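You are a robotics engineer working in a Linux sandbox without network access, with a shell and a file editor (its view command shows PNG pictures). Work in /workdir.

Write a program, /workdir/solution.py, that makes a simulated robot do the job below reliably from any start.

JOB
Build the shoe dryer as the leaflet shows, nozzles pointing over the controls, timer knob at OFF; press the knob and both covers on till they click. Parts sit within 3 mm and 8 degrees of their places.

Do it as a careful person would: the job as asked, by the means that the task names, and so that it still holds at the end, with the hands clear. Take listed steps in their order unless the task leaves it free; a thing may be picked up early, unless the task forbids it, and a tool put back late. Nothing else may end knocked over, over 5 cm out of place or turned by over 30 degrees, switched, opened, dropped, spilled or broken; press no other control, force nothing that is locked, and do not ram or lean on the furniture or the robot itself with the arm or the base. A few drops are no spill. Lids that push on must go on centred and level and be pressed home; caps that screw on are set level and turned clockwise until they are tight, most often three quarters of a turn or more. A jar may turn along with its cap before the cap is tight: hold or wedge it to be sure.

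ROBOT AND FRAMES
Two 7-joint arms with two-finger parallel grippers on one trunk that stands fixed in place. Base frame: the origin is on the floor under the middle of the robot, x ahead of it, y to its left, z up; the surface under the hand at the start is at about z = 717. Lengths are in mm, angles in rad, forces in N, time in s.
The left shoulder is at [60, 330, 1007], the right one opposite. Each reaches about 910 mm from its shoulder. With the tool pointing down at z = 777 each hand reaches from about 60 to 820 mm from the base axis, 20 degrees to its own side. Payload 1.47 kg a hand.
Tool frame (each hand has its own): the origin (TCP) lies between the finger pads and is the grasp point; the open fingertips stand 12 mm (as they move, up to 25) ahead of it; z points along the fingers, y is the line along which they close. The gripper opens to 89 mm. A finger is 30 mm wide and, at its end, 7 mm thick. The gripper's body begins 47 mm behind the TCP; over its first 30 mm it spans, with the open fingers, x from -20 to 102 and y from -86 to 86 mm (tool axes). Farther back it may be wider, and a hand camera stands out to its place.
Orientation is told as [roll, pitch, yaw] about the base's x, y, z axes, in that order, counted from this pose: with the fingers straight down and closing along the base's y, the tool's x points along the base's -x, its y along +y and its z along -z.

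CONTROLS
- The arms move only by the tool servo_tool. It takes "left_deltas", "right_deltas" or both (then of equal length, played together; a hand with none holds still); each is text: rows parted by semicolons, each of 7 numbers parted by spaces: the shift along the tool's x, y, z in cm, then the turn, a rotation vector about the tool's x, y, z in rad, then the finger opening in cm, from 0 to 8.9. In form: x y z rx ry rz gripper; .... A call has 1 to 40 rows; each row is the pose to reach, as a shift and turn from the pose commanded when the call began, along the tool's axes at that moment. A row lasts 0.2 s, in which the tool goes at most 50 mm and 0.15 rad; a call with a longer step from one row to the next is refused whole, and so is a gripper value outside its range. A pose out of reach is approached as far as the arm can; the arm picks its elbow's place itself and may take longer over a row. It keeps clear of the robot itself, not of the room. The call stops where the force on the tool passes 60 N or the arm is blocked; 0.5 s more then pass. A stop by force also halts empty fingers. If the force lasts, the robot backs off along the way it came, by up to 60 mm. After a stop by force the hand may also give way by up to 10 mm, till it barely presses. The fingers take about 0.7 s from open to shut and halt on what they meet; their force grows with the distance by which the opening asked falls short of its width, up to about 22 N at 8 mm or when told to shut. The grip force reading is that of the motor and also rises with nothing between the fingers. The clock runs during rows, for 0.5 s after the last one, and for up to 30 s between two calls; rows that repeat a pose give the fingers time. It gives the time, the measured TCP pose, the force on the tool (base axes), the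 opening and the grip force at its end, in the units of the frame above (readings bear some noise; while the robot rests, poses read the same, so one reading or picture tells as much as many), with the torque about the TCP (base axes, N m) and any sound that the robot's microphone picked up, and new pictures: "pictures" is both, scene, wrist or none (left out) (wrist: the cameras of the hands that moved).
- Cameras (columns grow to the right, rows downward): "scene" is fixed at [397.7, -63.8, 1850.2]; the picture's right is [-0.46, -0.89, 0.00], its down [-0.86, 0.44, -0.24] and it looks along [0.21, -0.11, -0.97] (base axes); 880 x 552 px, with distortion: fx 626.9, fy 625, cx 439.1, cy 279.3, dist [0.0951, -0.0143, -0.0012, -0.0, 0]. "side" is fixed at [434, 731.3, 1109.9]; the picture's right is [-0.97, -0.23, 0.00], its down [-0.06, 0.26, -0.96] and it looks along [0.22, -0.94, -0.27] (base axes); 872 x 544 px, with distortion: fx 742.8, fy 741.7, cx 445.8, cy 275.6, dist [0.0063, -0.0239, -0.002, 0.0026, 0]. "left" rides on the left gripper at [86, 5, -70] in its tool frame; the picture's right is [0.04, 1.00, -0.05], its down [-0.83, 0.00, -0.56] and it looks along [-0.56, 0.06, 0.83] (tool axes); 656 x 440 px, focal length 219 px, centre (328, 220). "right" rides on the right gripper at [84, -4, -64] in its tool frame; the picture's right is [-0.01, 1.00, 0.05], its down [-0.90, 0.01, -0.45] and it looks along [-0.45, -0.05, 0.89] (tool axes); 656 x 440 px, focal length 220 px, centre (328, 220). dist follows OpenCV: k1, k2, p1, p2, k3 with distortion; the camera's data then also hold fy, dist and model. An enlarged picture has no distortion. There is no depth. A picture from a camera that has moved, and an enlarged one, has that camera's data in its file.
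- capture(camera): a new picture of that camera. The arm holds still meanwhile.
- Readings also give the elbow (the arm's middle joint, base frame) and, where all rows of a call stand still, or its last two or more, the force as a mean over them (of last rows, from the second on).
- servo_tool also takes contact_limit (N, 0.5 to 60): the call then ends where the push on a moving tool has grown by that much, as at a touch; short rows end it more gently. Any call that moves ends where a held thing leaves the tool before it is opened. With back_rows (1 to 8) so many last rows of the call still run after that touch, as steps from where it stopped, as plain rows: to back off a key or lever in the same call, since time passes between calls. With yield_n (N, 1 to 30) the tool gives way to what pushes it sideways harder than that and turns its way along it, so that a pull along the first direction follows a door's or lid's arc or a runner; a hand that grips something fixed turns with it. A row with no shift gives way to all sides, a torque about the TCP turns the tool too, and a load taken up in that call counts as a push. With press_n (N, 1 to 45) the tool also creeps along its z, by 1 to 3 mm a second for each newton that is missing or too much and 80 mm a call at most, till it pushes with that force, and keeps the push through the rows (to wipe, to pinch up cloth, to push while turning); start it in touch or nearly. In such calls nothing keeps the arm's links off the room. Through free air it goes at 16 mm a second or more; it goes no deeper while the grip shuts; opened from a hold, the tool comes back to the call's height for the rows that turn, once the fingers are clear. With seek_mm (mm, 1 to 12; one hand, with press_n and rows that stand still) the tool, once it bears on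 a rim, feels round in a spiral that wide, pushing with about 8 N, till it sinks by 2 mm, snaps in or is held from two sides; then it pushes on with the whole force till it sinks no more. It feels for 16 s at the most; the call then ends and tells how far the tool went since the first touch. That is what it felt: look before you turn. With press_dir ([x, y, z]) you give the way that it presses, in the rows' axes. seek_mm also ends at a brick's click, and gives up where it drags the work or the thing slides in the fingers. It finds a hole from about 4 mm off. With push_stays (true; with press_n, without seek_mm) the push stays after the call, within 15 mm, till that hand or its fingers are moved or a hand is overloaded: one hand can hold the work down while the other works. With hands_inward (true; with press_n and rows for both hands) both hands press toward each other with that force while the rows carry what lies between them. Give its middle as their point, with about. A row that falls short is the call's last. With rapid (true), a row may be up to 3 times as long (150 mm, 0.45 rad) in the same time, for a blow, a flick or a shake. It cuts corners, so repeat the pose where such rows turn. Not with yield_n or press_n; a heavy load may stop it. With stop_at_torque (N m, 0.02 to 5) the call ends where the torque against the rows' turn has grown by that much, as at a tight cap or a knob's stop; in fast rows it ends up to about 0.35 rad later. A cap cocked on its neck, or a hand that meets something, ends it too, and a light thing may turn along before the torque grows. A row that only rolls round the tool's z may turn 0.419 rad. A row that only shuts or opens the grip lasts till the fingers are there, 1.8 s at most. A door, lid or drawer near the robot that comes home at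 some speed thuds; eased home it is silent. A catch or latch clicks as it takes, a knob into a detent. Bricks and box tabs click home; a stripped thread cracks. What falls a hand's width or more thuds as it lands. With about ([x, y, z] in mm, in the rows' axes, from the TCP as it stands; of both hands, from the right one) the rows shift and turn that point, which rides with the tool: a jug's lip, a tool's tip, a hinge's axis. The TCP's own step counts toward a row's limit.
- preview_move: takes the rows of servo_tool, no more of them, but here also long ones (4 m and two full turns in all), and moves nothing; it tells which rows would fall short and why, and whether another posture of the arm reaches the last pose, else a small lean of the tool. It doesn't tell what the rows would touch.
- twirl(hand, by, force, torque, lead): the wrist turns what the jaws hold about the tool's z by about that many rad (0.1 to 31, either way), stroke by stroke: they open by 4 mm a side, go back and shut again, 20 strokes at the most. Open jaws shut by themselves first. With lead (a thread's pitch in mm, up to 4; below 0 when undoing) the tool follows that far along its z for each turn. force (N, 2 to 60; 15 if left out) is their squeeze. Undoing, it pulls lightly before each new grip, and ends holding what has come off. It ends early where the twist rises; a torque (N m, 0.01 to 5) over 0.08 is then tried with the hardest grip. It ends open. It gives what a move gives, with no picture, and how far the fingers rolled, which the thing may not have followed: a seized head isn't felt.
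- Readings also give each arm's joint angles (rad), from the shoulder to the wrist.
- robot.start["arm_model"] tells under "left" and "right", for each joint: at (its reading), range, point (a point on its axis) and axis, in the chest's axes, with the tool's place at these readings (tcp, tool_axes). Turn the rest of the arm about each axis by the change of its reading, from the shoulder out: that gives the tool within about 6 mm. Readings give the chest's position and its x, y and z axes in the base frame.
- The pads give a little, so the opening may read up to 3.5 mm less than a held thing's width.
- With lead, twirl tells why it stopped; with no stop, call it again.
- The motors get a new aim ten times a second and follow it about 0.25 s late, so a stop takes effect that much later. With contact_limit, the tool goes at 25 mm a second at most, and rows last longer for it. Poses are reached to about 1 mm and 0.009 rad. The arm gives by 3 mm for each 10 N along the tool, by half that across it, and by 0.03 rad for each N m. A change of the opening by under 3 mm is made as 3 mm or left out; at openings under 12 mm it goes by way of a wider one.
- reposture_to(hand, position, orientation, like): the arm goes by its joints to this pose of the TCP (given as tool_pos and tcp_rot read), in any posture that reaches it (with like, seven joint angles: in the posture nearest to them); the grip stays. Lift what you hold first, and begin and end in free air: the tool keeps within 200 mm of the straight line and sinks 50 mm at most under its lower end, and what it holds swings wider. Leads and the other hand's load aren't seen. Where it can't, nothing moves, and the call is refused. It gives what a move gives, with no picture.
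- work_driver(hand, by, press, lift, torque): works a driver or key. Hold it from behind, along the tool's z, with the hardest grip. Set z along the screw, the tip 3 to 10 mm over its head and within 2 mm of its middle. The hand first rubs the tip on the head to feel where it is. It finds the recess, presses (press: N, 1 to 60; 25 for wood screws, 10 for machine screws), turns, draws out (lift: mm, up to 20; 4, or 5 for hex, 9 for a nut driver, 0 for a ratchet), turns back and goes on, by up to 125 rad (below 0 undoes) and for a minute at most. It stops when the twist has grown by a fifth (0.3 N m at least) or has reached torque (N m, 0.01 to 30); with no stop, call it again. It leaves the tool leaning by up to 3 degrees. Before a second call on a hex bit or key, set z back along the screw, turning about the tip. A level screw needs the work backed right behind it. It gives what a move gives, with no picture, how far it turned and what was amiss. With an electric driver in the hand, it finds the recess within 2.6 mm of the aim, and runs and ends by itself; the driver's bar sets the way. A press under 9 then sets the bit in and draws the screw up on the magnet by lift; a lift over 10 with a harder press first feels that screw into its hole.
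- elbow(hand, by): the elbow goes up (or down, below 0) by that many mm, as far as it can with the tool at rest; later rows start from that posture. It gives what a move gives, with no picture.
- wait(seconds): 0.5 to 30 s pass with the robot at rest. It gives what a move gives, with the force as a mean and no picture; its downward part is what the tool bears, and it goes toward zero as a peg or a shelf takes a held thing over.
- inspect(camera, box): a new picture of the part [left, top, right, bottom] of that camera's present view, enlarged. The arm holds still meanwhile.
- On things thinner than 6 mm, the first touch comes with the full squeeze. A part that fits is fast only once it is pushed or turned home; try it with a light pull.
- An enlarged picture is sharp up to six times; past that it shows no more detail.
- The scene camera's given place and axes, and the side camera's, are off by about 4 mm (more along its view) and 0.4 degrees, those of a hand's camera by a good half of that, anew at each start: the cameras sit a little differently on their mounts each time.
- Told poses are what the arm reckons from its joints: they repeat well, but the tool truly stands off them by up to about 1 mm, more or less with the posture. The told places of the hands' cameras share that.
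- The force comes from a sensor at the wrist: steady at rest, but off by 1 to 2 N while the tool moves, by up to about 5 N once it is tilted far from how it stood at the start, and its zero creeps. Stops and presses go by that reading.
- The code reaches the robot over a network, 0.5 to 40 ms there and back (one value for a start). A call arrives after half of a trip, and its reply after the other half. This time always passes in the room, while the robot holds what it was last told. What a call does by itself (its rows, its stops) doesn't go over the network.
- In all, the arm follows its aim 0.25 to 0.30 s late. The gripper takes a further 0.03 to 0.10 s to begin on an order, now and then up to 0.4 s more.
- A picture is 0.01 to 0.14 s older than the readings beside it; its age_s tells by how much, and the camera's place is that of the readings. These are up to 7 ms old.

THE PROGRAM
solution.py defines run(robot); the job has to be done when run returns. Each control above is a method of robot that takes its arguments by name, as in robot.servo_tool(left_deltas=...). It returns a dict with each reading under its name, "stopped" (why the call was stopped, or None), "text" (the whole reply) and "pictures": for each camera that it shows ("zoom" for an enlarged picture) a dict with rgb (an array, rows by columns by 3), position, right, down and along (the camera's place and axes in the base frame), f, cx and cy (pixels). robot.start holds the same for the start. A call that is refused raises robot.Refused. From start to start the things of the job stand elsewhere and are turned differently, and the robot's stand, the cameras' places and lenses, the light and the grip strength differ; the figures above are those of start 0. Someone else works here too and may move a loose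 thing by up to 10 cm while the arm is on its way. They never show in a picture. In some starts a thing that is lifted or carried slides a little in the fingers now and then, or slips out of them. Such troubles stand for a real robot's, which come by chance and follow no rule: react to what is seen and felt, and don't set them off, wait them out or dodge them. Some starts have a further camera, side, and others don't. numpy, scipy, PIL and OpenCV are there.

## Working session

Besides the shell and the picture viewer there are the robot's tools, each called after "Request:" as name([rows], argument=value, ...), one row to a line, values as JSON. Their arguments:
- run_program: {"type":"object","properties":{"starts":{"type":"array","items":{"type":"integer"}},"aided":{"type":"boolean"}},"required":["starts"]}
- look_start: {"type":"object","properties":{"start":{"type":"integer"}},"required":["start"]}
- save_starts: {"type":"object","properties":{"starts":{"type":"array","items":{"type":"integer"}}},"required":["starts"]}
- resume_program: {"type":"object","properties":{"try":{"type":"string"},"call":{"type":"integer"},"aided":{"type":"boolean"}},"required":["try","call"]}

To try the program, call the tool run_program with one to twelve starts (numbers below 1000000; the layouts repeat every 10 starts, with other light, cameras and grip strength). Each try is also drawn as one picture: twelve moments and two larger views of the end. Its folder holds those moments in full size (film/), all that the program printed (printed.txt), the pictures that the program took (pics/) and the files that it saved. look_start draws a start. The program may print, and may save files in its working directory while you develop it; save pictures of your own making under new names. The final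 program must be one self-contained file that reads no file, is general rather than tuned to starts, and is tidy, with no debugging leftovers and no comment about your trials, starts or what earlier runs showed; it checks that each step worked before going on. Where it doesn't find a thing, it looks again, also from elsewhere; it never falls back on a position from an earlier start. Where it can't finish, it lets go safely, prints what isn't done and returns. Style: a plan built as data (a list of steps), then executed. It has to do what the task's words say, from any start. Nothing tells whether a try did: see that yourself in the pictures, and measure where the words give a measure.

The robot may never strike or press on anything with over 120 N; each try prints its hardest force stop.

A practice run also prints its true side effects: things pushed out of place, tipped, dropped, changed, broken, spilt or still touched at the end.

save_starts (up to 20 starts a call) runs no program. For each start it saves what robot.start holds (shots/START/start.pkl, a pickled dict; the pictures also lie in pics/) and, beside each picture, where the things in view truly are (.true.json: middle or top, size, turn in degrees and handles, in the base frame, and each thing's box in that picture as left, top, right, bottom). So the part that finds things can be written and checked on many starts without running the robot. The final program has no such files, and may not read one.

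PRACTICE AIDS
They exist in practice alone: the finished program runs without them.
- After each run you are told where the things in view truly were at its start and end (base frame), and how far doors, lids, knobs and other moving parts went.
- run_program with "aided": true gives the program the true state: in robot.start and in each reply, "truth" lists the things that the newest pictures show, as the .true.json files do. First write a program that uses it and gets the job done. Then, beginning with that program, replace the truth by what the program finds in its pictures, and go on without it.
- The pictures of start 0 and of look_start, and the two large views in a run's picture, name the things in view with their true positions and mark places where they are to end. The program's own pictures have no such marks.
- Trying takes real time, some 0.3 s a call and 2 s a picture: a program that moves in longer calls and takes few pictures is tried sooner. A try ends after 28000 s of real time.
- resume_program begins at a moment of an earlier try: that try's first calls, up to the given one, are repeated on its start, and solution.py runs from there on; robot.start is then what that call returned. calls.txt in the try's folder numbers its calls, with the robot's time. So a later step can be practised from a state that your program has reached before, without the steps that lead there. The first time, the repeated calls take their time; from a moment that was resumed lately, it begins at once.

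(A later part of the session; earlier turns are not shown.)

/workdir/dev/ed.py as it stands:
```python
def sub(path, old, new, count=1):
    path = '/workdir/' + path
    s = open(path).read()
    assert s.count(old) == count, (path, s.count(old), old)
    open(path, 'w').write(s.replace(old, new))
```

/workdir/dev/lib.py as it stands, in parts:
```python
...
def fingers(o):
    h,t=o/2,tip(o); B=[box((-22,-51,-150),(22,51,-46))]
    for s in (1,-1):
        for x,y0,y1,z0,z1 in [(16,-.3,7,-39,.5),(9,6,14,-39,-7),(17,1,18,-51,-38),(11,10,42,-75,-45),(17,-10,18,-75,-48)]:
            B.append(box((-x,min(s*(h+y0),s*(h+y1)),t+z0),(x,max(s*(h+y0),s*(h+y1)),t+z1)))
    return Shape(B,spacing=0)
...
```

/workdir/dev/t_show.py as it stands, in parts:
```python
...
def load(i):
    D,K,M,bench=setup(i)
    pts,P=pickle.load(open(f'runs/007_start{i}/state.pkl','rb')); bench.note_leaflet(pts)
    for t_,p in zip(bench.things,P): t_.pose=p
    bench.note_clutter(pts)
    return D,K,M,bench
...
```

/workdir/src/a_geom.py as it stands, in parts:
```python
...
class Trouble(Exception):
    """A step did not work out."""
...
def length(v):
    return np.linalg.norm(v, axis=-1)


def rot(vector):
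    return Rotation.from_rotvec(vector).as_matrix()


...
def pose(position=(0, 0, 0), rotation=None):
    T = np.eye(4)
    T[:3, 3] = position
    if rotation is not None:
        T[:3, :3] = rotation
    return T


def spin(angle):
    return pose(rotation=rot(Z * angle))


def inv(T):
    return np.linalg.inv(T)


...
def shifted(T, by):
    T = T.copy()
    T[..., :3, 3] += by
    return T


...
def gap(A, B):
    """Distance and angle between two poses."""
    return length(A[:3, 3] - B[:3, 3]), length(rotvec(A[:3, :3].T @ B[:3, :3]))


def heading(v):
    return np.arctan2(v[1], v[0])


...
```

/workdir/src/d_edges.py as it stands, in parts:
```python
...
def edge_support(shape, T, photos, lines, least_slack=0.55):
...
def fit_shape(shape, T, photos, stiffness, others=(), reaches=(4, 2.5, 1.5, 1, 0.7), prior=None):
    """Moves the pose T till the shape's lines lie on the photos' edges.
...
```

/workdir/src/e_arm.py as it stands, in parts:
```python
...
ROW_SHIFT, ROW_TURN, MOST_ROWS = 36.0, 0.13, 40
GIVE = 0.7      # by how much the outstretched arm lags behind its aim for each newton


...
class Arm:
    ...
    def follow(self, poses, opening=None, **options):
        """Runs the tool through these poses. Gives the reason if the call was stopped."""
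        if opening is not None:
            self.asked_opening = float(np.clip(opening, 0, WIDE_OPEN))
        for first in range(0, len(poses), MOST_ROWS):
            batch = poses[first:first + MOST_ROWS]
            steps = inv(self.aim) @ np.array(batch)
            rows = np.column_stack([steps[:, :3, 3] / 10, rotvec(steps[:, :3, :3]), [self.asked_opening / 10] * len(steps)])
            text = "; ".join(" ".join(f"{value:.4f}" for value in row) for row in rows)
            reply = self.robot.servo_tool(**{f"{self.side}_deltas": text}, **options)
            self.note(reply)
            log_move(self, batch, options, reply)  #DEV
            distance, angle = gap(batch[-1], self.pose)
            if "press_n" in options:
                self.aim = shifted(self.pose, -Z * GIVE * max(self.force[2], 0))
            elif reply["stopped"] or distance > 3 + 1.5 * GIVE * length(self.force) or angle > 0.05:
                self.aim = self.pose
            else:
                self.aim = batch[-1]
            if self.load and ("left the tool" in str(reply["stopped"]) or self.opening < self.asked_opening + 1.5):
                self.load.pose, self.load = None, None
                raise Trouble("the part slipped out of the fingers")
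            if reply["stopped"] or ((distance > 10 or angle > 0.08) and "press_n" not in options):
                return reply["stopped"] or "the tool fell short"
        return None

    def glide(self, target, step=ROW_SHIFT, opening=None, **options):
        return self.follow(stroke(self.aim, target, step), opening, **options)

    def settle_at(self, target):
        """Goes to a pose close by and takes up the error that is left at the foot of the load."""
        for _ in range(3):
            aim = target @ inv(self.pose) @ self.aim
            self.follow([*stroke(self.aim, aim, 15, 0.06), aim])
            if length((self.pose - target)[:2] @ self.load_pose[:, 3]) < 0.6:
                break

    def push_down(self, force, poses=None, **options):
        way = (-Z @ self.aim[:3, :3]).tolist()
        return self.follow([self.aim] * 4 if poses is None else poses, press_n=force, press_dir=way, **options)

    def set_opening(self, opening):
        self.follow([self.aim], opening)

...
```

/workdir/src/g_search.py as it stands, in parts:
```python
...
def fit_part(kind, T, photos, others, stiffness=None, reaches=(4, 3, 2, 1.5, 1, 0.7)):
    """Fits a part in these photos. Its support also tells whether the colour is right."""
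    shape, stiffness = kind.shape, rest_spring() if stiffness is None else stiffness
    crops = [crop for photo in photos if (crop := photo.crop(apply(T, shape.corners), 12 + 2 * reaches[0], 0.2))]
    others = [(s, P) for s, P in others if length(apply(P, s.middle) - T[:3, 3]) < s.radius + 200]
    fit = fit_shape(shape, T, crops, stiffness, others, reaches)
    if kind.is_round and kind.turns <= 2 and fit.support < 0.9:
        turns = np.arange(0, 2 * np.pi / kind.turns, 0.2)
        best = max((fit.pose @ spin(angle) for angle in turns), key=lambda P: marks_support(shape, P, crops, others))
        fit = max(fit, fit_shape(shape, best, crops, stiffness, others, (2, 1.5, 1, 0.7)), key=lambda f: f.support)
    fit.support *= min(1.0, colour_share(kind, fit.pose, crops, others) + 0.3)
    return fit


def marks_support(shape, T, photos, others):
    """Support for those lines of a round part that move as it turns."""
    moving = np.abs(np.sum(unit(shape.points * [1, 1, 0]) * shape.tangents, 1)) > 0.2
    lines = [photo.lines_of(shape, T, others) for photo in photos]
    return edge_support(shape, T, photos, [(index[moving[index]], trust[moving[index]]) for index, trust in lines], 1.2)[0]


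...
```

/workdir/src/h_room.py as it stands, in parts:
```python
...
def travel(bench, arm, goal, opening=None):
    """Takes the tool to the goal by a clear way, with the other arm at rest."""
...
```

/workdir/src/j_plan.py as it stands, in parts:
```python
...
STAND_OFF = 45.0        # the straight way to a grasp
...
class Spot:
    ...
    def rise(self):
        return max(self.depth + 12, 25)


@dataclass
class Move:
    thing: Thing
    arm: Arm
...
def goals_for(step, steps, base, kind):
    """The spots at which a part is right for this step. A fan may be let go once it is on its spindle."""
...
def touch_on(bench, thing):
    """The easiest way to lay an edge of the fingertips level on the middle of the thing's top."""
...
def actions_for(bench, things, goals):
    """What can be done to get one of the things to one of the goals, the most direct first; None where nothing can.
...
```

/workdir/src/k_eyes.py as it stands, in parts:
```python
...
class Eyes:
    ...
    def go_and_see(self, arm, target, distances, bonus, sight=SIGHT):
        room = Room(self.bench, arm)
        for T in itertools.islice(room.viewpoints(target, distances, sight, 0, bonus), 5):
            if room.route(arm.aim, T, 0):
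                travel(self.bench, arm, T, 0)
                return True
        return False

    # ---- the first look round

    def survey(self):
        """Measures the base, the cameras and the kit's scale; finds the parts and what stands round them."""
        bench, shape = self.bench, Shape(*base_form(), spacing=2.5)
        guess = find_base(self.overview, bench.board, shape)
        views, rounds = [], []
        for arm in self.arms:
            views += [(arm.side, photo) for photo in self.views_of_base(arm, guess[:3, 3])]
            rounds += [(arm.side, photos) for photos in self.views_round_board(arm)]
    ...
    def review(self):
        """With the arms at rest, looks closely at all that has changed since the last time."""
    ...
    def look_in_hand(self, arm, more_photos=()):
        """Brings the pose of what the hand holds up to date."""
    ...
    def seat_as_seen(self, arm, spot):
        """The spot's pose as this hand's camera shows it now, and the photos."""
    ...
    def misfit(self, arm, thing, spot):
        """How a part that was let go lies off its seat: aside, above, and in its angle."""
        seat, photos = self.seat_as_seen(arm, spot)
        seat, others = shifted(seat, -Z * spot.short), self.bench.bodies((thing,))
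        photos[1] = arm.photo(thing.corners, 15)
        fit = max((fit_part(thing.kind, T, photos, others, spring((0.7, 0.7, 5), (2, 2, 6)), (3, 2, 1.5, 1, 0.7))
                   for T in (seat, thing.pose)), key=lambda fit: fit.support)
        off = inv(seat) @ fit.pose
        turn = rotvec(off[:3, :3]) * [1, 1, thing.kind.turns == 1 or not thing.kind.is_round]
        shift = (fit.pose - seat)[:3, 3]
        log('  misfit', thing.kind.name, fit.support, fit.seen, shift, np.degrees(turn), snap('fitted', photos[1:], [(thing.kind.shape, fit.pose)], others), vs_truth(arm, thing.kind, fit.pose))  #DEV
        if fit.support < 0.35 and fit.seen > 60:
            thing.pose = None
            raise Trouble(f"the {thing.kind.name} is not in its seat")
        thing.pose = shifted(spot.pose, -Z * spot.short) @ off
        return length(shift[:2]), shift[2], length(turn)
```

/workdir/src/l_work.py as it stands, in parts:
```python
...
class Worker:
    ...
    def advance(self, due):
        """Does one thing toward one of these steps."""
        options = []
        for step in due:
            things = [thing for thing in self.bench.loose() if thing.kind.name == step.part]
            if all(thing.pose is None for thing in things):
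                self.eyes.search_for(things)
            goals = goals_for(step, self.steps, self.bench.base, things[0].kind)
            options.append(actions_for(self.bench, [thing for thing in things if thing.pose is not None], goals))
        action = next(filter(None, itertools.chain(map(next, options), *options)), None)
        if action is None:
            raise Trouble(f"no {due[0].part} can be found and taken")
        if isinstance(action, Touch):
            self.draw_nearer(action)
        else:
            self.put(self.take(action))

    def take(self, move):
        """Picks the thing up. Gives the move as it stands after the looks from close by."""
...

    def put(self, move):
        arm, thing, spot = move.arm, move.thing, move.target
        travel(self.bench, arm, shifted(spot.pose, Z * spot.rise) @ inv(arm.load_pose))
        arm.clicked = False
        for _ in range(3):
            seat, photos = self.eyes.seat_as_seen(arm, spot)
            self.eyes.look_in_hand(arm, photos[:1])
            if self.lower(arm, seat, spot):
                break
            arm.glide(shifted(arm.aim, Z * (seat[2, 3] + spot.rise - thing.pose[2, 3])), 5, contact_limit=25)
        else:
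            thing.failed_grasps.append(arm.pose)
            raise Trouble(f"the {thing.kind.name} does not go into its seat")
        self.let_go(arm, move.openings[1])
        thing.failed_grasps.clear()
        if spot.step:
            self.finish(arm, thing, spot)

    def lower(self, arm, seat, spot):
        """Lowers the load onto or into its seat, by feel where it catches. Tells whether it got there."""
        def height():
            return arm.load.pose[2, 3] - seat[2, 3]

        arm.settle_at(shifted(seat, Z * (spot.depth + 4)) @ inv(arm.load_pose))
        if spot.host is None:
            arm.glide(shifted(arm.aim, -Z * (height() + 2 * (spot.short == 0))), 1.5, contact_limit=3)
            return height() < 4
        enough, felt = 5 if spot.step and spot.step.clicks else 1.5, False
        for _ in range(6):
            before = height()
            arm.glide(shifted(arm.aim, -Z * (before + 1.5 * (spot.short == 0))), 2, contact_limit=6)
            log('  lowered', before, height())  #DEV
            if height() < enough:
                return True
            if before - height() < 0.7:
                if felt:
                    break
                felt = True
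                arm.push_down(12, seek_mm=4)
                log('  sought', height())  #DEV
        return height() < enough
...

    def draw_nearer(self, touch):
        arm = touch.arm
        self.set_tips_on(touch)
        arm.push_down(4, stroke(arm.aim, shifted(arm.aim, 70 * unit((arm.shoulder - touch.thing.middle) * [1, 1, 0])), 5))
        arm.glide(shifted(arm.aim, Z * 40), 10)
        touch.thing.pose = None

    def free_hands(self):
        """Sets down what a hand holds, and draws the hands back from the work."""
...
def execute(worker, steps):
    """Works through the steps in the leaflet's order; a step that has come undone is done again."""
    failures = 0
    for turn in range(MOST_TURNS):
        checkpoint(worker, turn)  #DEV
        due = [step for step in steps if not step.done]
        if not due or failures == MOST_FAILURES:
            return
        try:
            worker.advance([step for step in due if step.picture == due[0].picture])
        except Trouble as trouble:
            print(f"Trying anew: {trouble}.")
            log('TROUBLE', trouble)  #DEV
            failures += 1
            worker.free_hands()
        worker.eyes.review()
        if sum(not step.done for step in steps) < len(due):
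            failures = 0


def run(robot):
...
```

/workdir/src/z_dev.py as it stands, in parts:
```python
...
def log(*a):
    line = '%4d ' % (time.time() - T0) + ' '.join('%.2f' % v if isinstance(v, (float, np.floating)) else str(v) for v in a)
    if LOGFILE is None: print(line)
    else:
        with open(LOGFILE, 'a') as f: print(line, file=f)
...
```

```bash
cd /workdir && cat $(ls -d runs/*_start13 | tail -1)/log.txt | sed -e "s/'press_dir': \[[^]]*\]//" | cut -c1-170
```

```text
   0 EXP yield5
   2    #211 t=318 r 8  at [ 528.3 -271.1  910. ] err [ 0.4 -0.6  1.9] 0.008 o 0.00 F [0.2 0.  0.1] elb 0  
   3    #212 t=320 r 7  at [ 694.4 -226.8  830.8] err [-0.5 -0.1  1.5] 0.004 o 0.00 F [ 0.1  0.  -0.1] elb 8  
   6    #213 t=322 r 14 {'contact_limit': 3} at [ 694.8 -227.1  811.5] err [-0.1 -0.4 14.2] 0.004 o 0.00 F [-0.1 -0.2  0.8] elb 8 stopped in row 11 (right hand): the forc
   9    #214 t=324 r 4 {'press_n': 20, , 'yield_n': 5} at [ 694.7 -227.1  811.1] err [-0.1  0.  -0.4] 0.009 o 0.00 F [-8.3 -1.7 19.4] elb 8  
  12    #215 t=325 r 4 {'press_n': 45, , 'yield_n': 5} at [ 694.3 -227.   811. ] err [-0.4  0.1 13.5] 0.021 o 0.00 F [-9.2 -2.  39.6] elb 9  
  14    #216 t=326 r 1  at [ 694.4 -227.   811.2] err [ 0.1  0.  15.9] 0.004 o 0.00 F [-1.9 -0.3 24.4] elb 9  
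  16    #217 t=327 r 1  at [ 692.5 -227.4  811.6] err [-1.8 -0.4  4.3] 0.010 o 0.00 F [5.6 1.1 7.9] elb 8  
  17    #218 t=328 r 1  at [ 688.4 -228.1  813.5] err [-5.9 -1.1 -5.8] 0.030 o 0.00 F [0.1 0.2 0.2] elb 10  
  18    #219 t=329 r 1  at [ 688.  -228.1  825.5] err [-0.4  0.   0. ] 0.000 o 0.00 F [-0.1  0.  -0.2] elb 9  
  19    #220 t=330 r 1  at [ 687.5 -228.   837.8] err [-0.9  0.1  0.3] 0.000 o 0.00 F [ 0.  -0.2  0. ] elb 9  
  19    #221 t=330 r 1  at [ 688.2 -228.   850.3] err [-0.2  0.1  0.8] 0.002 o 0.00 F [-0.1  0.1  0.1] elb 9  
  20    #222 t=332 r 3  at [ 694.8 -226.6  834.3] err [-0.1  0.1  0. ] 0.008 o 0.00 F [ 0.  -0.1  0.1] elb 10  
  21    #223 t=333 r 2  at [ 694.6 -226.7  834.4] err [-0.3  0.   0.1] 0.008 o 0.00 F [-0.1  0.   0.1] elb 10  
  22    #224 t=335 r 8  at [ 467.1 -287.2  940.3] err [-0.  -0.8  0.6] 0.004 o 30.00 F [ 0.2 -0.1  0.2] elb 3  
  23    #225 t=337 r 7  at [ 300.3 -331.4 1017.6] err [ 0.2 -1.3  0.5] 0.005 o 30.00 F [0.3 0.  0.1] elb 0  
  24   base 0.93 [ 0.53  0.2  -0.  ] 0.02
  25 EXP tilt
  26    #228 t=339 r 8  at [ 527.5 -271.   908.9] err [-0.4 -0.5  0.2] 0.007 o 0.00 F [0.  0.1 0. ] elb 1  
  28    #229 t=342 r 7  at [ 693.8 -226.1  829.5] err [-1.1  0.6  0.2] 0.003 o 0.00 F [0.  0.  0.1] elb 8  
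  30    #230 t=345 r 14 {'contact_limit': 3} at [ 694.  -226.   811.5] err [-0.9  0.7 14.2] 0.003 o 0.00 F [0.3 0.  0.7] elb 9 stopped in row 10 (right hand): the force o
  34    #231 t=346 r 4 {'press_n': 20, } at [ 693.5 -226.1  811.4] err [-0.5 -0.1 -0.1] 0.027 o 0.00 F [ 4.4  0.1 16.2] elb 9  
  38    #232 t=348 r 4 {'press_n': 45, } at [ 692.6 -226.1  811.6] err [-0.9  0.  11.5] 0.033 o 0.00 F [-0.6 -0.2  2.5] elb 9 stopped in row 4 (right hand): the arm was b
  40    #233 t=349 r 1  at [ 699.5 -225.9  822. ] err [ 1.  -0.8  0.1] 0.000 o 0.00 F [ 0.  -0.2 -0.1] elb 8  ['stops so far: 1']
  40    #234 t=350 r 1  at [ 704.7 -225.3  834.1] err [ 0.3 -1.1  0.2] 0.002 o 0.00 F [ 0.1  0.1 -0.1] elb 9  ['stops so far: 1']
  41    #235 t=351 r 1  at [ 710.4 -224.3  846.4] err [ 0.  -1.1  0.5] 0.002 o 0.00 F [ 0.1  0.  -0.1] elb 9  ['stops so far: 1']
  41    #236 t=352 r 1  at [ 716.6 -222.8  857.4] err [ 0.3 -0.6 -0.5] 0.002 o 0.00 F [0.2 0.  0.1] elb 8  ['stops so far: 1']
  42    #237 t=352 r 1  at [ 722.3 -222.2  869.8] err [ 0.1 -0.9 -0.1] 0.002 o 0.00 F [-0.2 -0.1 -0.3] elb 7  ['stops so far: 1']
  42    #238 t=353 r 1  at [ 728.8 -220.7  881.7] err [ 0.7 -0.4 -0.1] 0.002 o 0.00 F [ 0.2  0.  -0.2] elb 7  ['stops so far: 1']
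  43    #239 t=355 r 7  at [ 695.1 -227.4  834. ] err [ 0.2 -0.7 -0.3] 0.005 o 0.00 F [0.  0.1 0.1] elb 9  ['stops so far: 1']
  44    #240 t=356 r 2  at [ 695.1 -227.7  834.4] err [ 0.2 -1.   0.1] 0.005 o 0.00 F [0.1 0.  0.1] elb 10  ['stops so far: 1']
  45    #241 t=358 r 8  at [ 467.5 -287.3  940.8] err [ 0.4 -0.9  1.1] 0.005 o 30.00 F [0.1 0.2 0.4] elb 4  ['stops so far: 1']
  47    #242 t=360 r 7  at [ 300.4 -331.3 1017.9] err [ 0.3 -1.2  0.8] 0.005 o 30.00 F [0.1 0.1 0. ] elb 1  ['stops so far: 1']
  47   base 0.93 [ 0.49  0.2  -0.  ] 0.02
  48 EXP yield2
  49    #245 t=363 r 8  at [ 528.8 -271.1  908.6] err [ 0.9 -0.6 -0.1] 0.007 o 0.00 F [-0.2 -0.2 -0.1] elb 1  ['stops so far: 1']
  51    #246 t=365 r 7  at [ 695.2 -227.4  829.5] err [ 0.3 -0.7  0.2] 0.002 o 0.00 F [0.1 0.  0.1] elb 9  ['stops so far: 1']
  53    #247 t=367 r 14 {'contact_limit': 3} at [ 695.2 -227.8  811.6] err [ 0.3 -1.1 14.3] 0.002 o 0.00 F [-0.1 -0.2  0.8] elb 10 stopped in row 10 (right hand): the for
  57    #248 t=369 r 4 {'press_n': 20, , 'yield_n': 2} at [ 695.1 -227.9  811.2] err [-0.1 -0.1 -0.4] 0.005 o 0.00 F [-6.  -0.9 18.7] elb 10  ['stops so far: 1']
  61    #249 t=370 r 4 {'press_n': 45, , 'yield_n': 2} at [ 695.  -227.7  811. ] err [-0.1  0.2 12.9] 0.014 o 0.00 F [-7.7 -1.5 40.9] elb 10  ['stops so far: 1']
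  62    #250 t=371 r 1  at [ 694.9 -227.7  811.2] err [-0.1  0.  16.8] 0.002 o 0.00 F [ 4.2  0.6 22.6] elb 11  ['stops so far: 1']
  64    #251 t=372 r 1  at [ 692.1 -228.3  811.4] err [-2.9 -0.6  5. ] 0.012 o 0.00 F [5.9 0.7 9.3] elb 10  ['stops so far: 1']
  65    #252 t=372 r 1  at [ 686.9 -229.7  813.8] err [-8.1 -2.  -4.6] 0.034 o 0.00 F [ 0.2 -0.1  0.1] elb 11  ['stops so far: 1']
  66    #253 t=373 r 1  at [ 686.1 -229.9  825.3] err [-0.8 -0.2 -0.5] 0.001 o 0.00 F [ 0.  -0.1 -0.1] elb 10  ['stops so far: 1']
  66    #254 t=374 r 1  at [ 686.7 -229.2  837.3] err [-0.2  0.5 -0.5] 0.001 o 0.00 F [0.1 0.  0. ] elb 10  ['stops so far: 1']
  67    #255 t=375 r 1  at [ 686.1 -229.3  849.3] err [-0.8  0.4 -0.5] 0.001 o 0.00 F [-0.1 -0.1 -0.2] elb 11  ['stops so far: 1']
  68    #256 t=376 r 3  at [ 694.9 -226.9  834.5] err [-0.  -0.2  0.2] 0.004 o 0.00 F [ 0.1  0.1 -0.2] elb 10  ['stops so far: 1']
  68    #257 t=377 r 2  at [ 694.6 -226.7  834.3] err [-0.3  0.   0. ] 0.004 o 0.00 F [0.  0.1 0.1] elb 10  ['stops so far: 1']
  70    #258 t=379 r 8  at [ 466.7 -285.4  939.4] err [-0.4  1.  -0.3] 0.006 o 30.00 F [0.1 0.1 0.1] elb 4  ['stops so far: 1']
  71    #259 t=381 r 7  at [ 299.3 -328.7 1017.1] err [-0.8  1.4  0. ] 0.002 o 30.00 F [ 0.2 -0.1  0.1] elb 2  ['stops so far: 1']
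  72   base 0.93 [ 0.52  0.21 -0.  ] 0.02
```

```bash
cd /workdir && cat > /tmp/e3.py <<'EOF'
exec(open('/workdir/dev/ed.py').read())
p='src/e_arm.py'
sub(p,'''GIVE = 0.7      # by how much the outstretched arm lags behind its aim for each newton
''','''GIVE = np.array([[0.53, 0, 0.3], [0, 0.6, 0], [0.3, 0, 0.88]])    # of the outstretched arm, in mm per N; x is outward
''')
sub(p,'''            if "press_n" in options:
                self.aim = shifted(self.pose, -Z * GIVE * max(self.force[2], 0))
            elif reply["stopped"] or distance > 3 + 1.5 * GIVE * length(self.force) or angle > 0.05:
                self.aim = self.pose
            else:
                self.aim = batch[-1]
''','''            outward = rot(Z * heading(self.pose[:3, 3] - self.shoulder))
            given = outward @ GIVE @ outward.T @ self.force
            if "press_n" in options:
                self.aim = shifted(self.pose, -given)
            else:
                self.aim = self.pose if reply["stopped"] or distance > 3 + length(given) or angle > 0.05 else batch[-1]
''')
p='src/l_work.py'
sub(p,'''            goals = goals_for(step, self.steps, self.bench.base, things[0].kind)
            options.append(actions_for(self.bench, [thing for thing in things if thing.pose is not None], goals))
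''','''            goals = goals_for(step, self.steps, self.bench.base, things[0].kind)
            things = [thing for thing in things if thing.pose is not None]
            for thing, goal in itertools.product(things, goals):
                distance, angle = gap(thing.pose, goal.end)
                if distance < 0.5 * step.depth + 2 and angle < 0.2 and thing.checks < 2 + step.clicks:
                    return self.finish(self.eyes.go_near(thing), thing, goal)
            options.append(actions_for(self.bench, things, goals))
''')
sub(p,'''        if isinstance(action, Touch):
            self.draw_nearer(action)
        else:
            self.put(self.take(action))
''','''        return self.draw_nearer(action) if isinstance(action, Touch) else self.put(self.take(action))
''')
s=open('/workdir/'+p).read()
a=s.index('    def put(self, move):'); b=s.index('    def draw_nearer')
s=s[:a]+'''    def put(self, move):
        arm, thing, spot = move.arm, move.thing, move.target
        travel(self.bench, arm, shifted(spot.pose, Z * spot.rise) @ inv(arm.load_pose))
        arm.clicked = False
        for attempt in range(3):
            seat, photos = self.eyes.seat_as_seen(arm, spot)
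            self.eyes.look_in_hand(arm, photos[:1])
            if self.lower(arm, seat, spot, feel=attempt > 0):
                break
            arm.glide(shifted(arm.pose, Z * (seat[2, 3] + spot.rise - thing.pose[2, 3])), 5, contact_limit=25)
        else:
            thing.failed_grasps.append(arm.pose)
            raise Trouble(f"the {thing.kind.name} does not go into its seat")
        self.let_go(arm, move.openings[1])
        thing.failed_grasps, thing.checks, thing.clicked = [], 0, arm.clicked
        if spot.step:
            self.finish(arm, thing, spot)

    def lower(self, arm, seat, spot, feel):
        """Lowers the load onto or into its seat. Tells whether it is far enough in to be let go."""
        def height():
            return arm.load.pose[2, 3] - seat[2, 3]

        arm.settle_at(shifted(seat, Z * (spot.depth + 4)) @ inv(arm.load_pose))
        beyond = 0 if spot.short else 1.5
        if spot.host is None:
            arm.glide(shifted(arm.aim, -Z * (height() + beyond)), 1.5, contact_limit=3)
            return height() < 5
        for _ in range(5):
            before = height()
            arm.glide(shifted(arm.aim, -Z * (before + beyond)), 2, contact_limit=6)
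            log('  lowered', before, height())  #DEV
            stuck = before - height() < 0.7
            if stuck and feel and height() > spot.depth - 4:
                feel = False
                arm.push_down(10, seek_mm=4)
                log('  sought', height())  #DEV
            elif stuck or height() < 2.5:
                break
        return height() < (2.5 if spot.short else np.clip(0.45 * spot.depth, 2, 7))

    def let_go(self, arm, opening):
        arm.load = None
        if length(arm.force) > 5:
            arm.follow([arm.pose])
        arm.set_opening(max(opening, arm.opening + 4))
        arm.glide(arm.aim @ pose(-Z * STAND_OFF), 10)

    def finish(self, arm, thing, spot):
        """Checks a part in its seat, and presses it home where it has to click or stands proud."""
        name, step = thing.kind.name, spot.step
        thing.checks += 1
        aside, above, angle = self.eyes.misfit(arm, thing, spot)
        if aside > 4 or angle > 0.15:
            thing.checks += 2
            raise Trouble(f"the {name} sits askew")
        if above > 1.8 or aside > 1.8 or (step.clicks and not thing.clicked):
            arm = self.press(thing, step.clicks)
            aside, above, angle = self.eyes.misfit(arm, thing, spot)
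        if aside > 2.5 or above > 2.2 or angle > 0.11:
            raise Trouble(f"the {name} is not home")
        if step.clicks and not thing.clicked and (thing.checks < 2 or above > 1):
            raise Trouble(f"the {name} has not clicked")
        log('FITTED', name, thing.clicked)  #DEV
        thing.pose, thing.fitted, thing.checks, step.thing = spot.end, True, 0, thing

    def set_tips_on(self, touch):
        travel(self.bench, touch.arm, shifted(touch.pose, Z * 20), 0)
        touch.arm.clicked = False
        touch.arm.glide(shifted(touch.pose, -Z * 12), 2.5, contact_limit=3)

    def press(self, thing, till_it_clicks):
        """Presses on the thing with shut fingers. Gives the arm that did it."""
        touch = touch_on(self.bench, thing)
        if touch is None:
            raise Trouble(f"the fingers cannot get on top of the {thing.kind.name}")
        arm = touch.arm
        self.set_tips_on(touch)
        for force in (18, 32, 45) if till_it_clicks else (10 * thing.checks,):
            if not arm.clicked:
                arm.push_down(force, [arm.aim] * 6, yield_n=2)
        if till_it_clicks and not arm.clicked:
            arm.glide(shifted(arm.aim, -Z * 0.6 * np.clip(52 - arm.force[2], 0, 12)), 2)
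        arm.glide(shifted(touch.pose, Z * 5), 12)
        arm.glide(shifted(touch.pose, Z * 25) @ pose(-Z * 20), 12)
        thing.clicked |= arm.clicked
        return arm

'''+s[b:]
open('/workdir/'+p,'w').write(s)
sub(p,'''        try:
            worker.advance([step for step in due if step.picture == due[0].picture])
        except Trouble as trouble:
            print(f"Trying anew: {trouble}.")
            log('TROUBLE', trouble)  #DEV
            failures += 1
            worker.free_hands()
        worker.eyes.review()
        if sum(not step.done for step in steps) < len(due):
            failures = 0
''','''        for act in (lambda: worker.advance([step for step in due if step.picture == due[0].picture]), worker.eyes.review):
            try:
                act()
            except (Trouble, worker.eyes.robot.Refused) as trouble:
                print(f"Trying anew: {trouble}.")
                log('TROUBLE', trouble)  #DEV
                failures += 1
                worker.free_hands()
        if sum(not step.done for step in steps) < len(due):
            failures = 0
''')
sub('src/j_plan.py','''        return max(self.depth + 12, 25)
''','''        return max(self.depth + 12, 25)

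    @property
    def end(self):
        return shifted(self.pose, -Z * self.short)
''')
p='src/k_eyes.py'
sub(p,'shifted(spot.pose, -Z * spot.short) @ off','spot.end @ off')
sub(p,'''    # ---- the first look round
''','''    def go_near(self, thing):
        """Brings a hand's camera close to the thing, and gives that arm."""
        for arm in sorted(self.arms, key=lambda a: length(a.shoulder - thing.middle)):
            if self.go_and_see(arm, thing.middle, [170, 210, 260], lambda sights, _: -sights[:, 2]):
                return arm
        raise Trouble(f"no hand can get a look at the {thing.kind.name}")

    # ---- the first look round
''')
# the yaw search only counts where the marks are well borne out
sub('src/g_search.py','''        best = max((fit.pose @ spin(angle) for angle in turns), key=lambda P: marks_support(shape, P, crops, others))
        fit = max(fit, fit_shape(shape, best, crops, stiffness, others, (2, 1.5, 1, 0.7)), key=lambda f: f.support)
''','''        supports = [marks_support(shape, fit.pose @ spin(angle), crops, others) for angle in turns]
        if max(supports) > supports[0] + 5:
            best = fit.pose @ spin(turns[np.argmax(supports)])
            fit = max(fit, fit_shape(shape, best, crops, stiffness, others, (2, 1.5, 1, 0.7)), key=lambda f: f.support)
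''')
sub('src/g_search.py','''    """Support for those lines of a round part that move as it turns."""''','''    """How much length of those lines of a round part that move as it turns lies on edges."""''')
sub('src/g_search.py','''    return edge_support(shape, T, photos, [(index[moving[index]], trust[moving[index]]) for index, trust in lines], 1.2)[0]''','''    share, seen = edge_support(shape, T, photos, [(index[moving[index]], trust[moving[index]]) for index, trust in lines], 1.2)
    return share * seen * (seen > 15)''')
EOF
python3 /tmp/e3.py && ./build.sh dev && echo '{}' > dev/cfg.json && cat > dev/lg.sh <<'EOF'
#!/bin/bash
# lg.sh run_dir : a short account
grep -E "TROUBLE|FITTED|sought|leant|blocked" /workdir/runs/$1/log.txt | cut -c1-${2:-150} | sed -e 's/FITTED /+/' -e 's/ False$//' -e 's/^ *//' | tr '\n' ';'; echo; tail -n 3 /workdir/runs/$1/printed.txt | grep -v "Trying anew"
EOF
chmod +x dev/lg.sh
```

```text
2497 solution.py
```

Request:
run_program(starts=[13,0], aided=true)

```text
start 13: the program ran to its end; ended at 987 s after 801 calls; force stops 0; side effects: none; picture: runs/012_start13/film.png
truly, at the start (base frame, mm): fan wheel middle [607.0, 10.0, 736.0], turned 101.0 degrees; air filter middle [544.0, -76.0, 730.0], turned 11.0 degrees; cedar block middle [780.0, -351.0, 734.0], turned -94.0 degrees; drip cup middle [583.0, 190.0, 729.0], turned -68.0 degrees; long air tube middle [769.0, 72.0, 791.0], turned 81.0 degrees; toe nozzle middle [867.0, 202.0, 731.0], turned 125.0 degrees; drip cup middle [527.0, 58.0, 726.0], turned -62.0 degrees; long air tube middle [682.0, 85.0, 791.0], turned 84.0 degrees; toe nozzle middle [682.0, 229.0, 731.0], turned -98.0 degrees; drip cup middle [546.0, -542.0, 726.0], turned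 -2.0 degrees; short air tube middle [703.0, -522.0, 762.0], turned 86.0 degrees; toe nozzle middle [728.0, -439.0, 731.0], turned -3.0 degrees; drip cup middle [489.0, -401.0, 729.0], turned -119.0 degrees; short air tube middle [607.0, -233.0, 762.0], turned 19.0 degrees; toe nozzle middle [615.0, -481.0, 731.0], turned 88.0 degrees; intake cover middle [620.0, -80.0, 732.0], turned 180.0 degrees
truly, at the end (base frame, mm): fan wheel middle [708.0, -140.0, 751.0], turned -7.0 degrees; air filter middle [708.0, -140.0, 774.0], turned -93.0 degrees; drip cup middle [786.0, -115.0, 776.0], turned -99.0 degrees; long air tube middle [797.0, -45.0, 840.0], turned 81.0 degrees; toe nozzle middle [778.0, -42.0, 930.0], turned -99.0 degrees; drip cup middle [763.0, -258.0, 776.0], turned 81.0 degrees; long air tube middle [785.0, -116.0, 840.0], turned 81.0 degrees; toe nozzle middle [744.0, -254.0, 872.0], turned -99.0 degrees; drip cup middle [774.0, -186.0, 776.0], turned 81.0 degrees; short air tube middle [763.0, -258.0, 811.0], turned 81.0 degrees; toe nozzle middle [767.0, -112.0, 930.0], turned -99.0 degrees; drip cup middle [797.0, -45.0, 776.0], turned 82.0 degrees; short air tube middle [774.0, -187.0, 811.0], turned 81.0 degrees; toe nozzle middle [755.0, -184.0, 872.0], turned -99.0 degrees; intake cover middle [708.0, -140.0, 778.0], turned 152.0 degrees; cedar cover middle [694.0, -226.0, 778.0], turned -99.0 degrees
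The shoe dryer is built.

start 0: the program ran to its end; ended at 2234 s after 1385 calls; force stops 0; side effects: none; picture: runs/012_start0/film.png
truly, at the start (base frame, mm): fan wheel middle [532.0, -148.0, 738.0], turned 60.0 degrees; air filter middle [497.0, -197.0, 729.0], turned 158.0 degrees; cedar block middle [642.0, -604.0, 736.0], turned -1.0 degrees; drip cup middle [871.0, 125.0, 731.0], turned -64.0 degrees; long air tube middle [763.0, -6.0, 793.0], turned 73.0 degrees; toe nozzle middle [807.0, 86.0, 763.0], turned 167.0 degrees; drip cup middle [595.0, 102.0, 731.0], turned 103.0 degrees; long air tube middle [700.0, 6.0, 793.0], turned 81.0 degrees; toe nozzle middle [734.0, 101.0, 739.0], turned -12.0 degrees; drip cup middle [496.0, -424.0, 731.0], turned -91.0 degrees; short air tube middle [573.0, -422.0, 764.0], turned -13.0 degrees; toe nozzle middle [662.0, -536.0, 763.0], turned -13.0 degrees; drip cup middle [442.0, -558.0, 731.0], turned 111.0 degrees; short air tube middle [719.0, -463.0, 764.0], turned -101.0 degrees; toe nozzle middle [578.0, -516.0, 763.0], turned -13.0 degrees; intake cover middle [588.0, -288.0, 734.0], turned -35.0 degrees
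truly, at the end (base frame, mm): fan wheel middle [709.0, -219.0, 754.0], turned 167.0 degrees; air filter middle [709.0, -219.0, 776.0], turned 72.0 degrees; cedar block middle [690.0, -303.0, 773.0], turned -103.0 degrees; drip cup middle [804.0, -131.0, 778.0], turned 77.0 degrees; long air tube middle [804.0, -131.0, 842.0], turned -103.0 degrees; toe nozzle middle [591.0, -185.0, 742.0], turned 26.0 degrees; drip cup middle [755.0, -340.0, 778.0], turned 77.0 degrees; long air tube middle [788.0, -200.0, 842.0], turned 77.0 degrees; toe nozzle middle [769.0, -196.0, 932.0], turned -103.0 degrees; drip cup middle [788.0, -200.0, 778.0], turned -103.0 degrees; short air tube middle [772.0, -270.0, 813.0], turned -103.0 degrees; toe nozzle middle [753.0, -266.0, 874.0], turned -103.0 degrees; drip cup middle [772.0, -270.0, 778.0], turned 76.0 degrees; short air tube middle [755.0, -340.0, 813.0], turned -103.0 degrees; toe nozzle middle [737.0, -336.0, 874.0], turned -103.0 degrees; intake cover middle [709.0, -219.0, 780.0], turned -109.0 degrees
Trying anew: the part slipped out of the fingers.
Trying anew: the timer knob has not clicked.
Trying anew: the drip cup cannot be put in place as it lies.
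Trying anew: the part slipped out of the fingers.
Trying anew: the long tube is not in its seat.
Trying anew: the part slipped out of the fingers.
Trying anew: the part slipped out of the fingers.
Trying anew: the nozzle cannot be put in place as it lies.
Trying anew: the nozzle cannot be put in place as it lies.
Trying anew: the nozzle cannot be put in place as it lies.
Trying anew: the nozzle cannot be put in place as it lies.
Trying anew: the nozzle cannot be put in place as it lies.
Trying anew: the nozzle cannot be put in place as it lies.
Trying anew: the nozzle cannot be put in place as it lies.
Trying anew: the nozzle cannot be put in place as it lies.
Trying anew: the part slipped out of the fingers.
Not fitted: nozzle.
```

```bash
cd /workdir && cp -r src bak/src_03 && dev/lg.sh 012_start13; dev/lg.sh 012_start0; grep -c MOVE runs/012_start13/log.txt; grep -h "^ *[0-9]* elbow" runs/012_start*/log.txt | awk '{printf "%d>%d(%.1f) ", $4,$5,$6}'; ls runs/012_start13/film | head -20 | tr '\n' ' '
```

```text
125 +cedar block;162 +fan wheel;192 +air filter;238 +timer knob True;289    #227 t=298 r 6 {'press_n': 45, 'press_dir': [0.0, 0.03, 1.0], 'yield_n': 2} at [ 694.1 -226.6  811.5] err [ 7.4  1.4 25.3] 0.010 o 0.00 F [-1.;293 +cedar cover True;393    #285 t=377 r 6 {'press_n': 45, 'press_dir': [-0.0, -0.02, 1.0], 'yield_n': 2} at [ 708.6 -139.8  811.8] err [ 8.2  2.3 25.9] 0.002 o 0.00 F [-;396 +intake cover True;430 +drip cup;462 +drip cup;501 +drip cup;541 +drip cup;579 +short tube;615 +short tube;653 +long tube;687 +long tube;757 +nozzle;836 +nozzle;897 +nozzle;1004 +nozzle;
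The shoe dryer is built.
133 +cedar block;174 +fan wheel;198 TROUBLE the part slipped out of the fingers;227 +air filter;283    #228 t=297 r 6 {'press_n': 45, 'press_dir': [0.01, 0.19, 0.98], 'yield_n': 2} at [ 737.6 -135.1  813.8] err [ 8.9  1.  28. ] 0.022 o 0.00 F [-;291 TROUBLE the timer knob has not clicked;322 +timer knob True;373    #291 t=369 r 6 {'press_n': 45, 'press_dir': [-0.01, 0.0, 1.0], 'yield_n': 2} at [ 688.9 -303.3  812. ] err [ 8.1  0.2 25.5] 0.008 o 0.00 F [-3;377 +cedar cover True;427    #332 t=414 r 6 {'press_n': 45, 'press_dir': [-0.01, -0.01, 1.0], 'yield_n': 2} at [ 706.9 -218.5  812.1] err [ 7.9  1.9 25.8] 0.012 o 0.00 F [;431 +intake cover True;469 +drip cup;500 +drip cup;531 +drip cup;595 TROUBLE the drip cup cannot be put in place as it lies;687 +drip cup;721 +short tube;751 +short tube;784 +long tube;803 TROUBLE the part slipped out of the fingers;838 TROUBLE the long tube is not in its seat;881 +long tube;913 +nozzle;946 +nozzle;969 TROUBLE the part slipped out of the fingers;1048 +nozzle;1140 TROUBLE the part slipped out of the fingers;1320 TROUBLE the nozzle cannot be put in place as it lies;1461 TROUBLE the nozzle cannot be put in place as it lies;1550 TROUBLE the nozzle cannot be put in place as it lies;1642 TROUBLE the nozzle cannot be put in place as it lies;1855 TROUBLE the nozzle cannot be put in place as it lies;1953 TROUBLE the nozzle cannot be put in place as it lies;2044 TROUBLE the nozzle cannot be put in place as it lies;2132 TROUBLE the nozzle cannot be put in place as it lies;2338 TROUBLE the part slipped out of the fingers;
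Not fitted: nozzle.
46
47>47(0.8) 67>39(0.1) 45>45(0.2) 52>36(0.6) 106>85(1.6) 220>32(0.6) 50>50(0.6) 50>50(0.0) 58>58(0.1) 58>58(0.0) 48>24(0.6) 55>55(0.4) 47>47(0.3) 66>49(1.2) 53>32(0.4) 45>45(0.3) 49>49(1.4) 46>46(0.2) 113>4(0.7) 45>44(0.3) 47>18(0.8) 61>61(0.2) 64>64(0.4) 67>40(0.7) 48>48(0.3) 59>42(0.7) 60>59(0.2) 77>38(0.3) 53>53(0.2) 51>32(0.2) 45>16(0.4) 101>73(0.5) 58>21(0.8) 75>55(0.5) 50>35(0.5) 48>48(0.2) 45>29(0.6) 75>40(0.2) 56>41(1.2) 61>38(0.6) 47>10(0.1) 46>16(0.7) 72>18(0.8) 58>33(0.4) 104>79(0.1) 56>15(0.4) 46>26(1.4) 56>34(0.3) 54>30(0.1) 153>42(0.4) 45>21(0.3) 79>41(0.6) 56>30(1.5) 51>51(0.2) 46>46(0.7) 91>64(0.5) 55>19(0.7) 72>34(0.2) 56>29(0.2) 50>50(0.3) 45>45(0.6) 89>49(0.4) 55>28(0.1) 49>49(0.1) 45>45(0.5) 88>49(0.1) 56>29(0.1) 49>49(0.2) 45>45(0.7) 88>50(0.4) 55>27(0.7) 47>47(0.2) 89>48(0.3) 50>50(0.9) 78>60(0.9) 55>22(0.2) 51>51(0.2) 55>21(0.3) 78>37(0.3) 56>29(0.1) 51>51(0.1) 45>45(0.4) 91>66(0.3) 55>28(0.4) 50>50(0.1) 46>46(0.1) 93>69(0.8) 57>32(0.5) 50>51(0.1) 46>46(0.5) 92>67(0.2) 56>29(0.1) 50>50(0.2) 46>46(0.5) 90>64(0.3) 56>29(0.2) 50>50(0.0) 45>45(0.7) 92>66(0.7) 55>30(0.4) 50>50(0.2) 46>46(0.4) 89>64(0.4) 54>20(0.3) 76>37(0.2) 54>53(0.2) 183>77(0.6) 72>46(0.4) 88>49(0.0) 50>16(1.2) 52>37(0.1) 72>19(0.5) 83>42(0.5) 65>13(0.7) 45>45(0.3) 50>27(0.8) 61>42(0.4) 49>13(0.7) 61>61(0.3) 50>49(0.1) 51>22(0.3) 61>62(0.2) 50>34(0.7) 61>33(0.4) 48>30(0.5) 68>42(0.2) 91>66(0.3) 132>61(0.4) 97>73(0.5) 84>21(0.8) 55>54(0.2) 45>45(0.8) 171>85(0.1) 100>49(0.8) 116>59(0.2) 80>67(0.2) 64>42(0.5) 53>52(0.2) 48>48(0.1) 00_0s.png 01_40s.png 02_122s.png 03_186s.png 04_277s.png 05_382s.png 06_519s.png 07_599s.png 08_666s.png 09_734s.png 10_873s.png 11_987s.png 
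```

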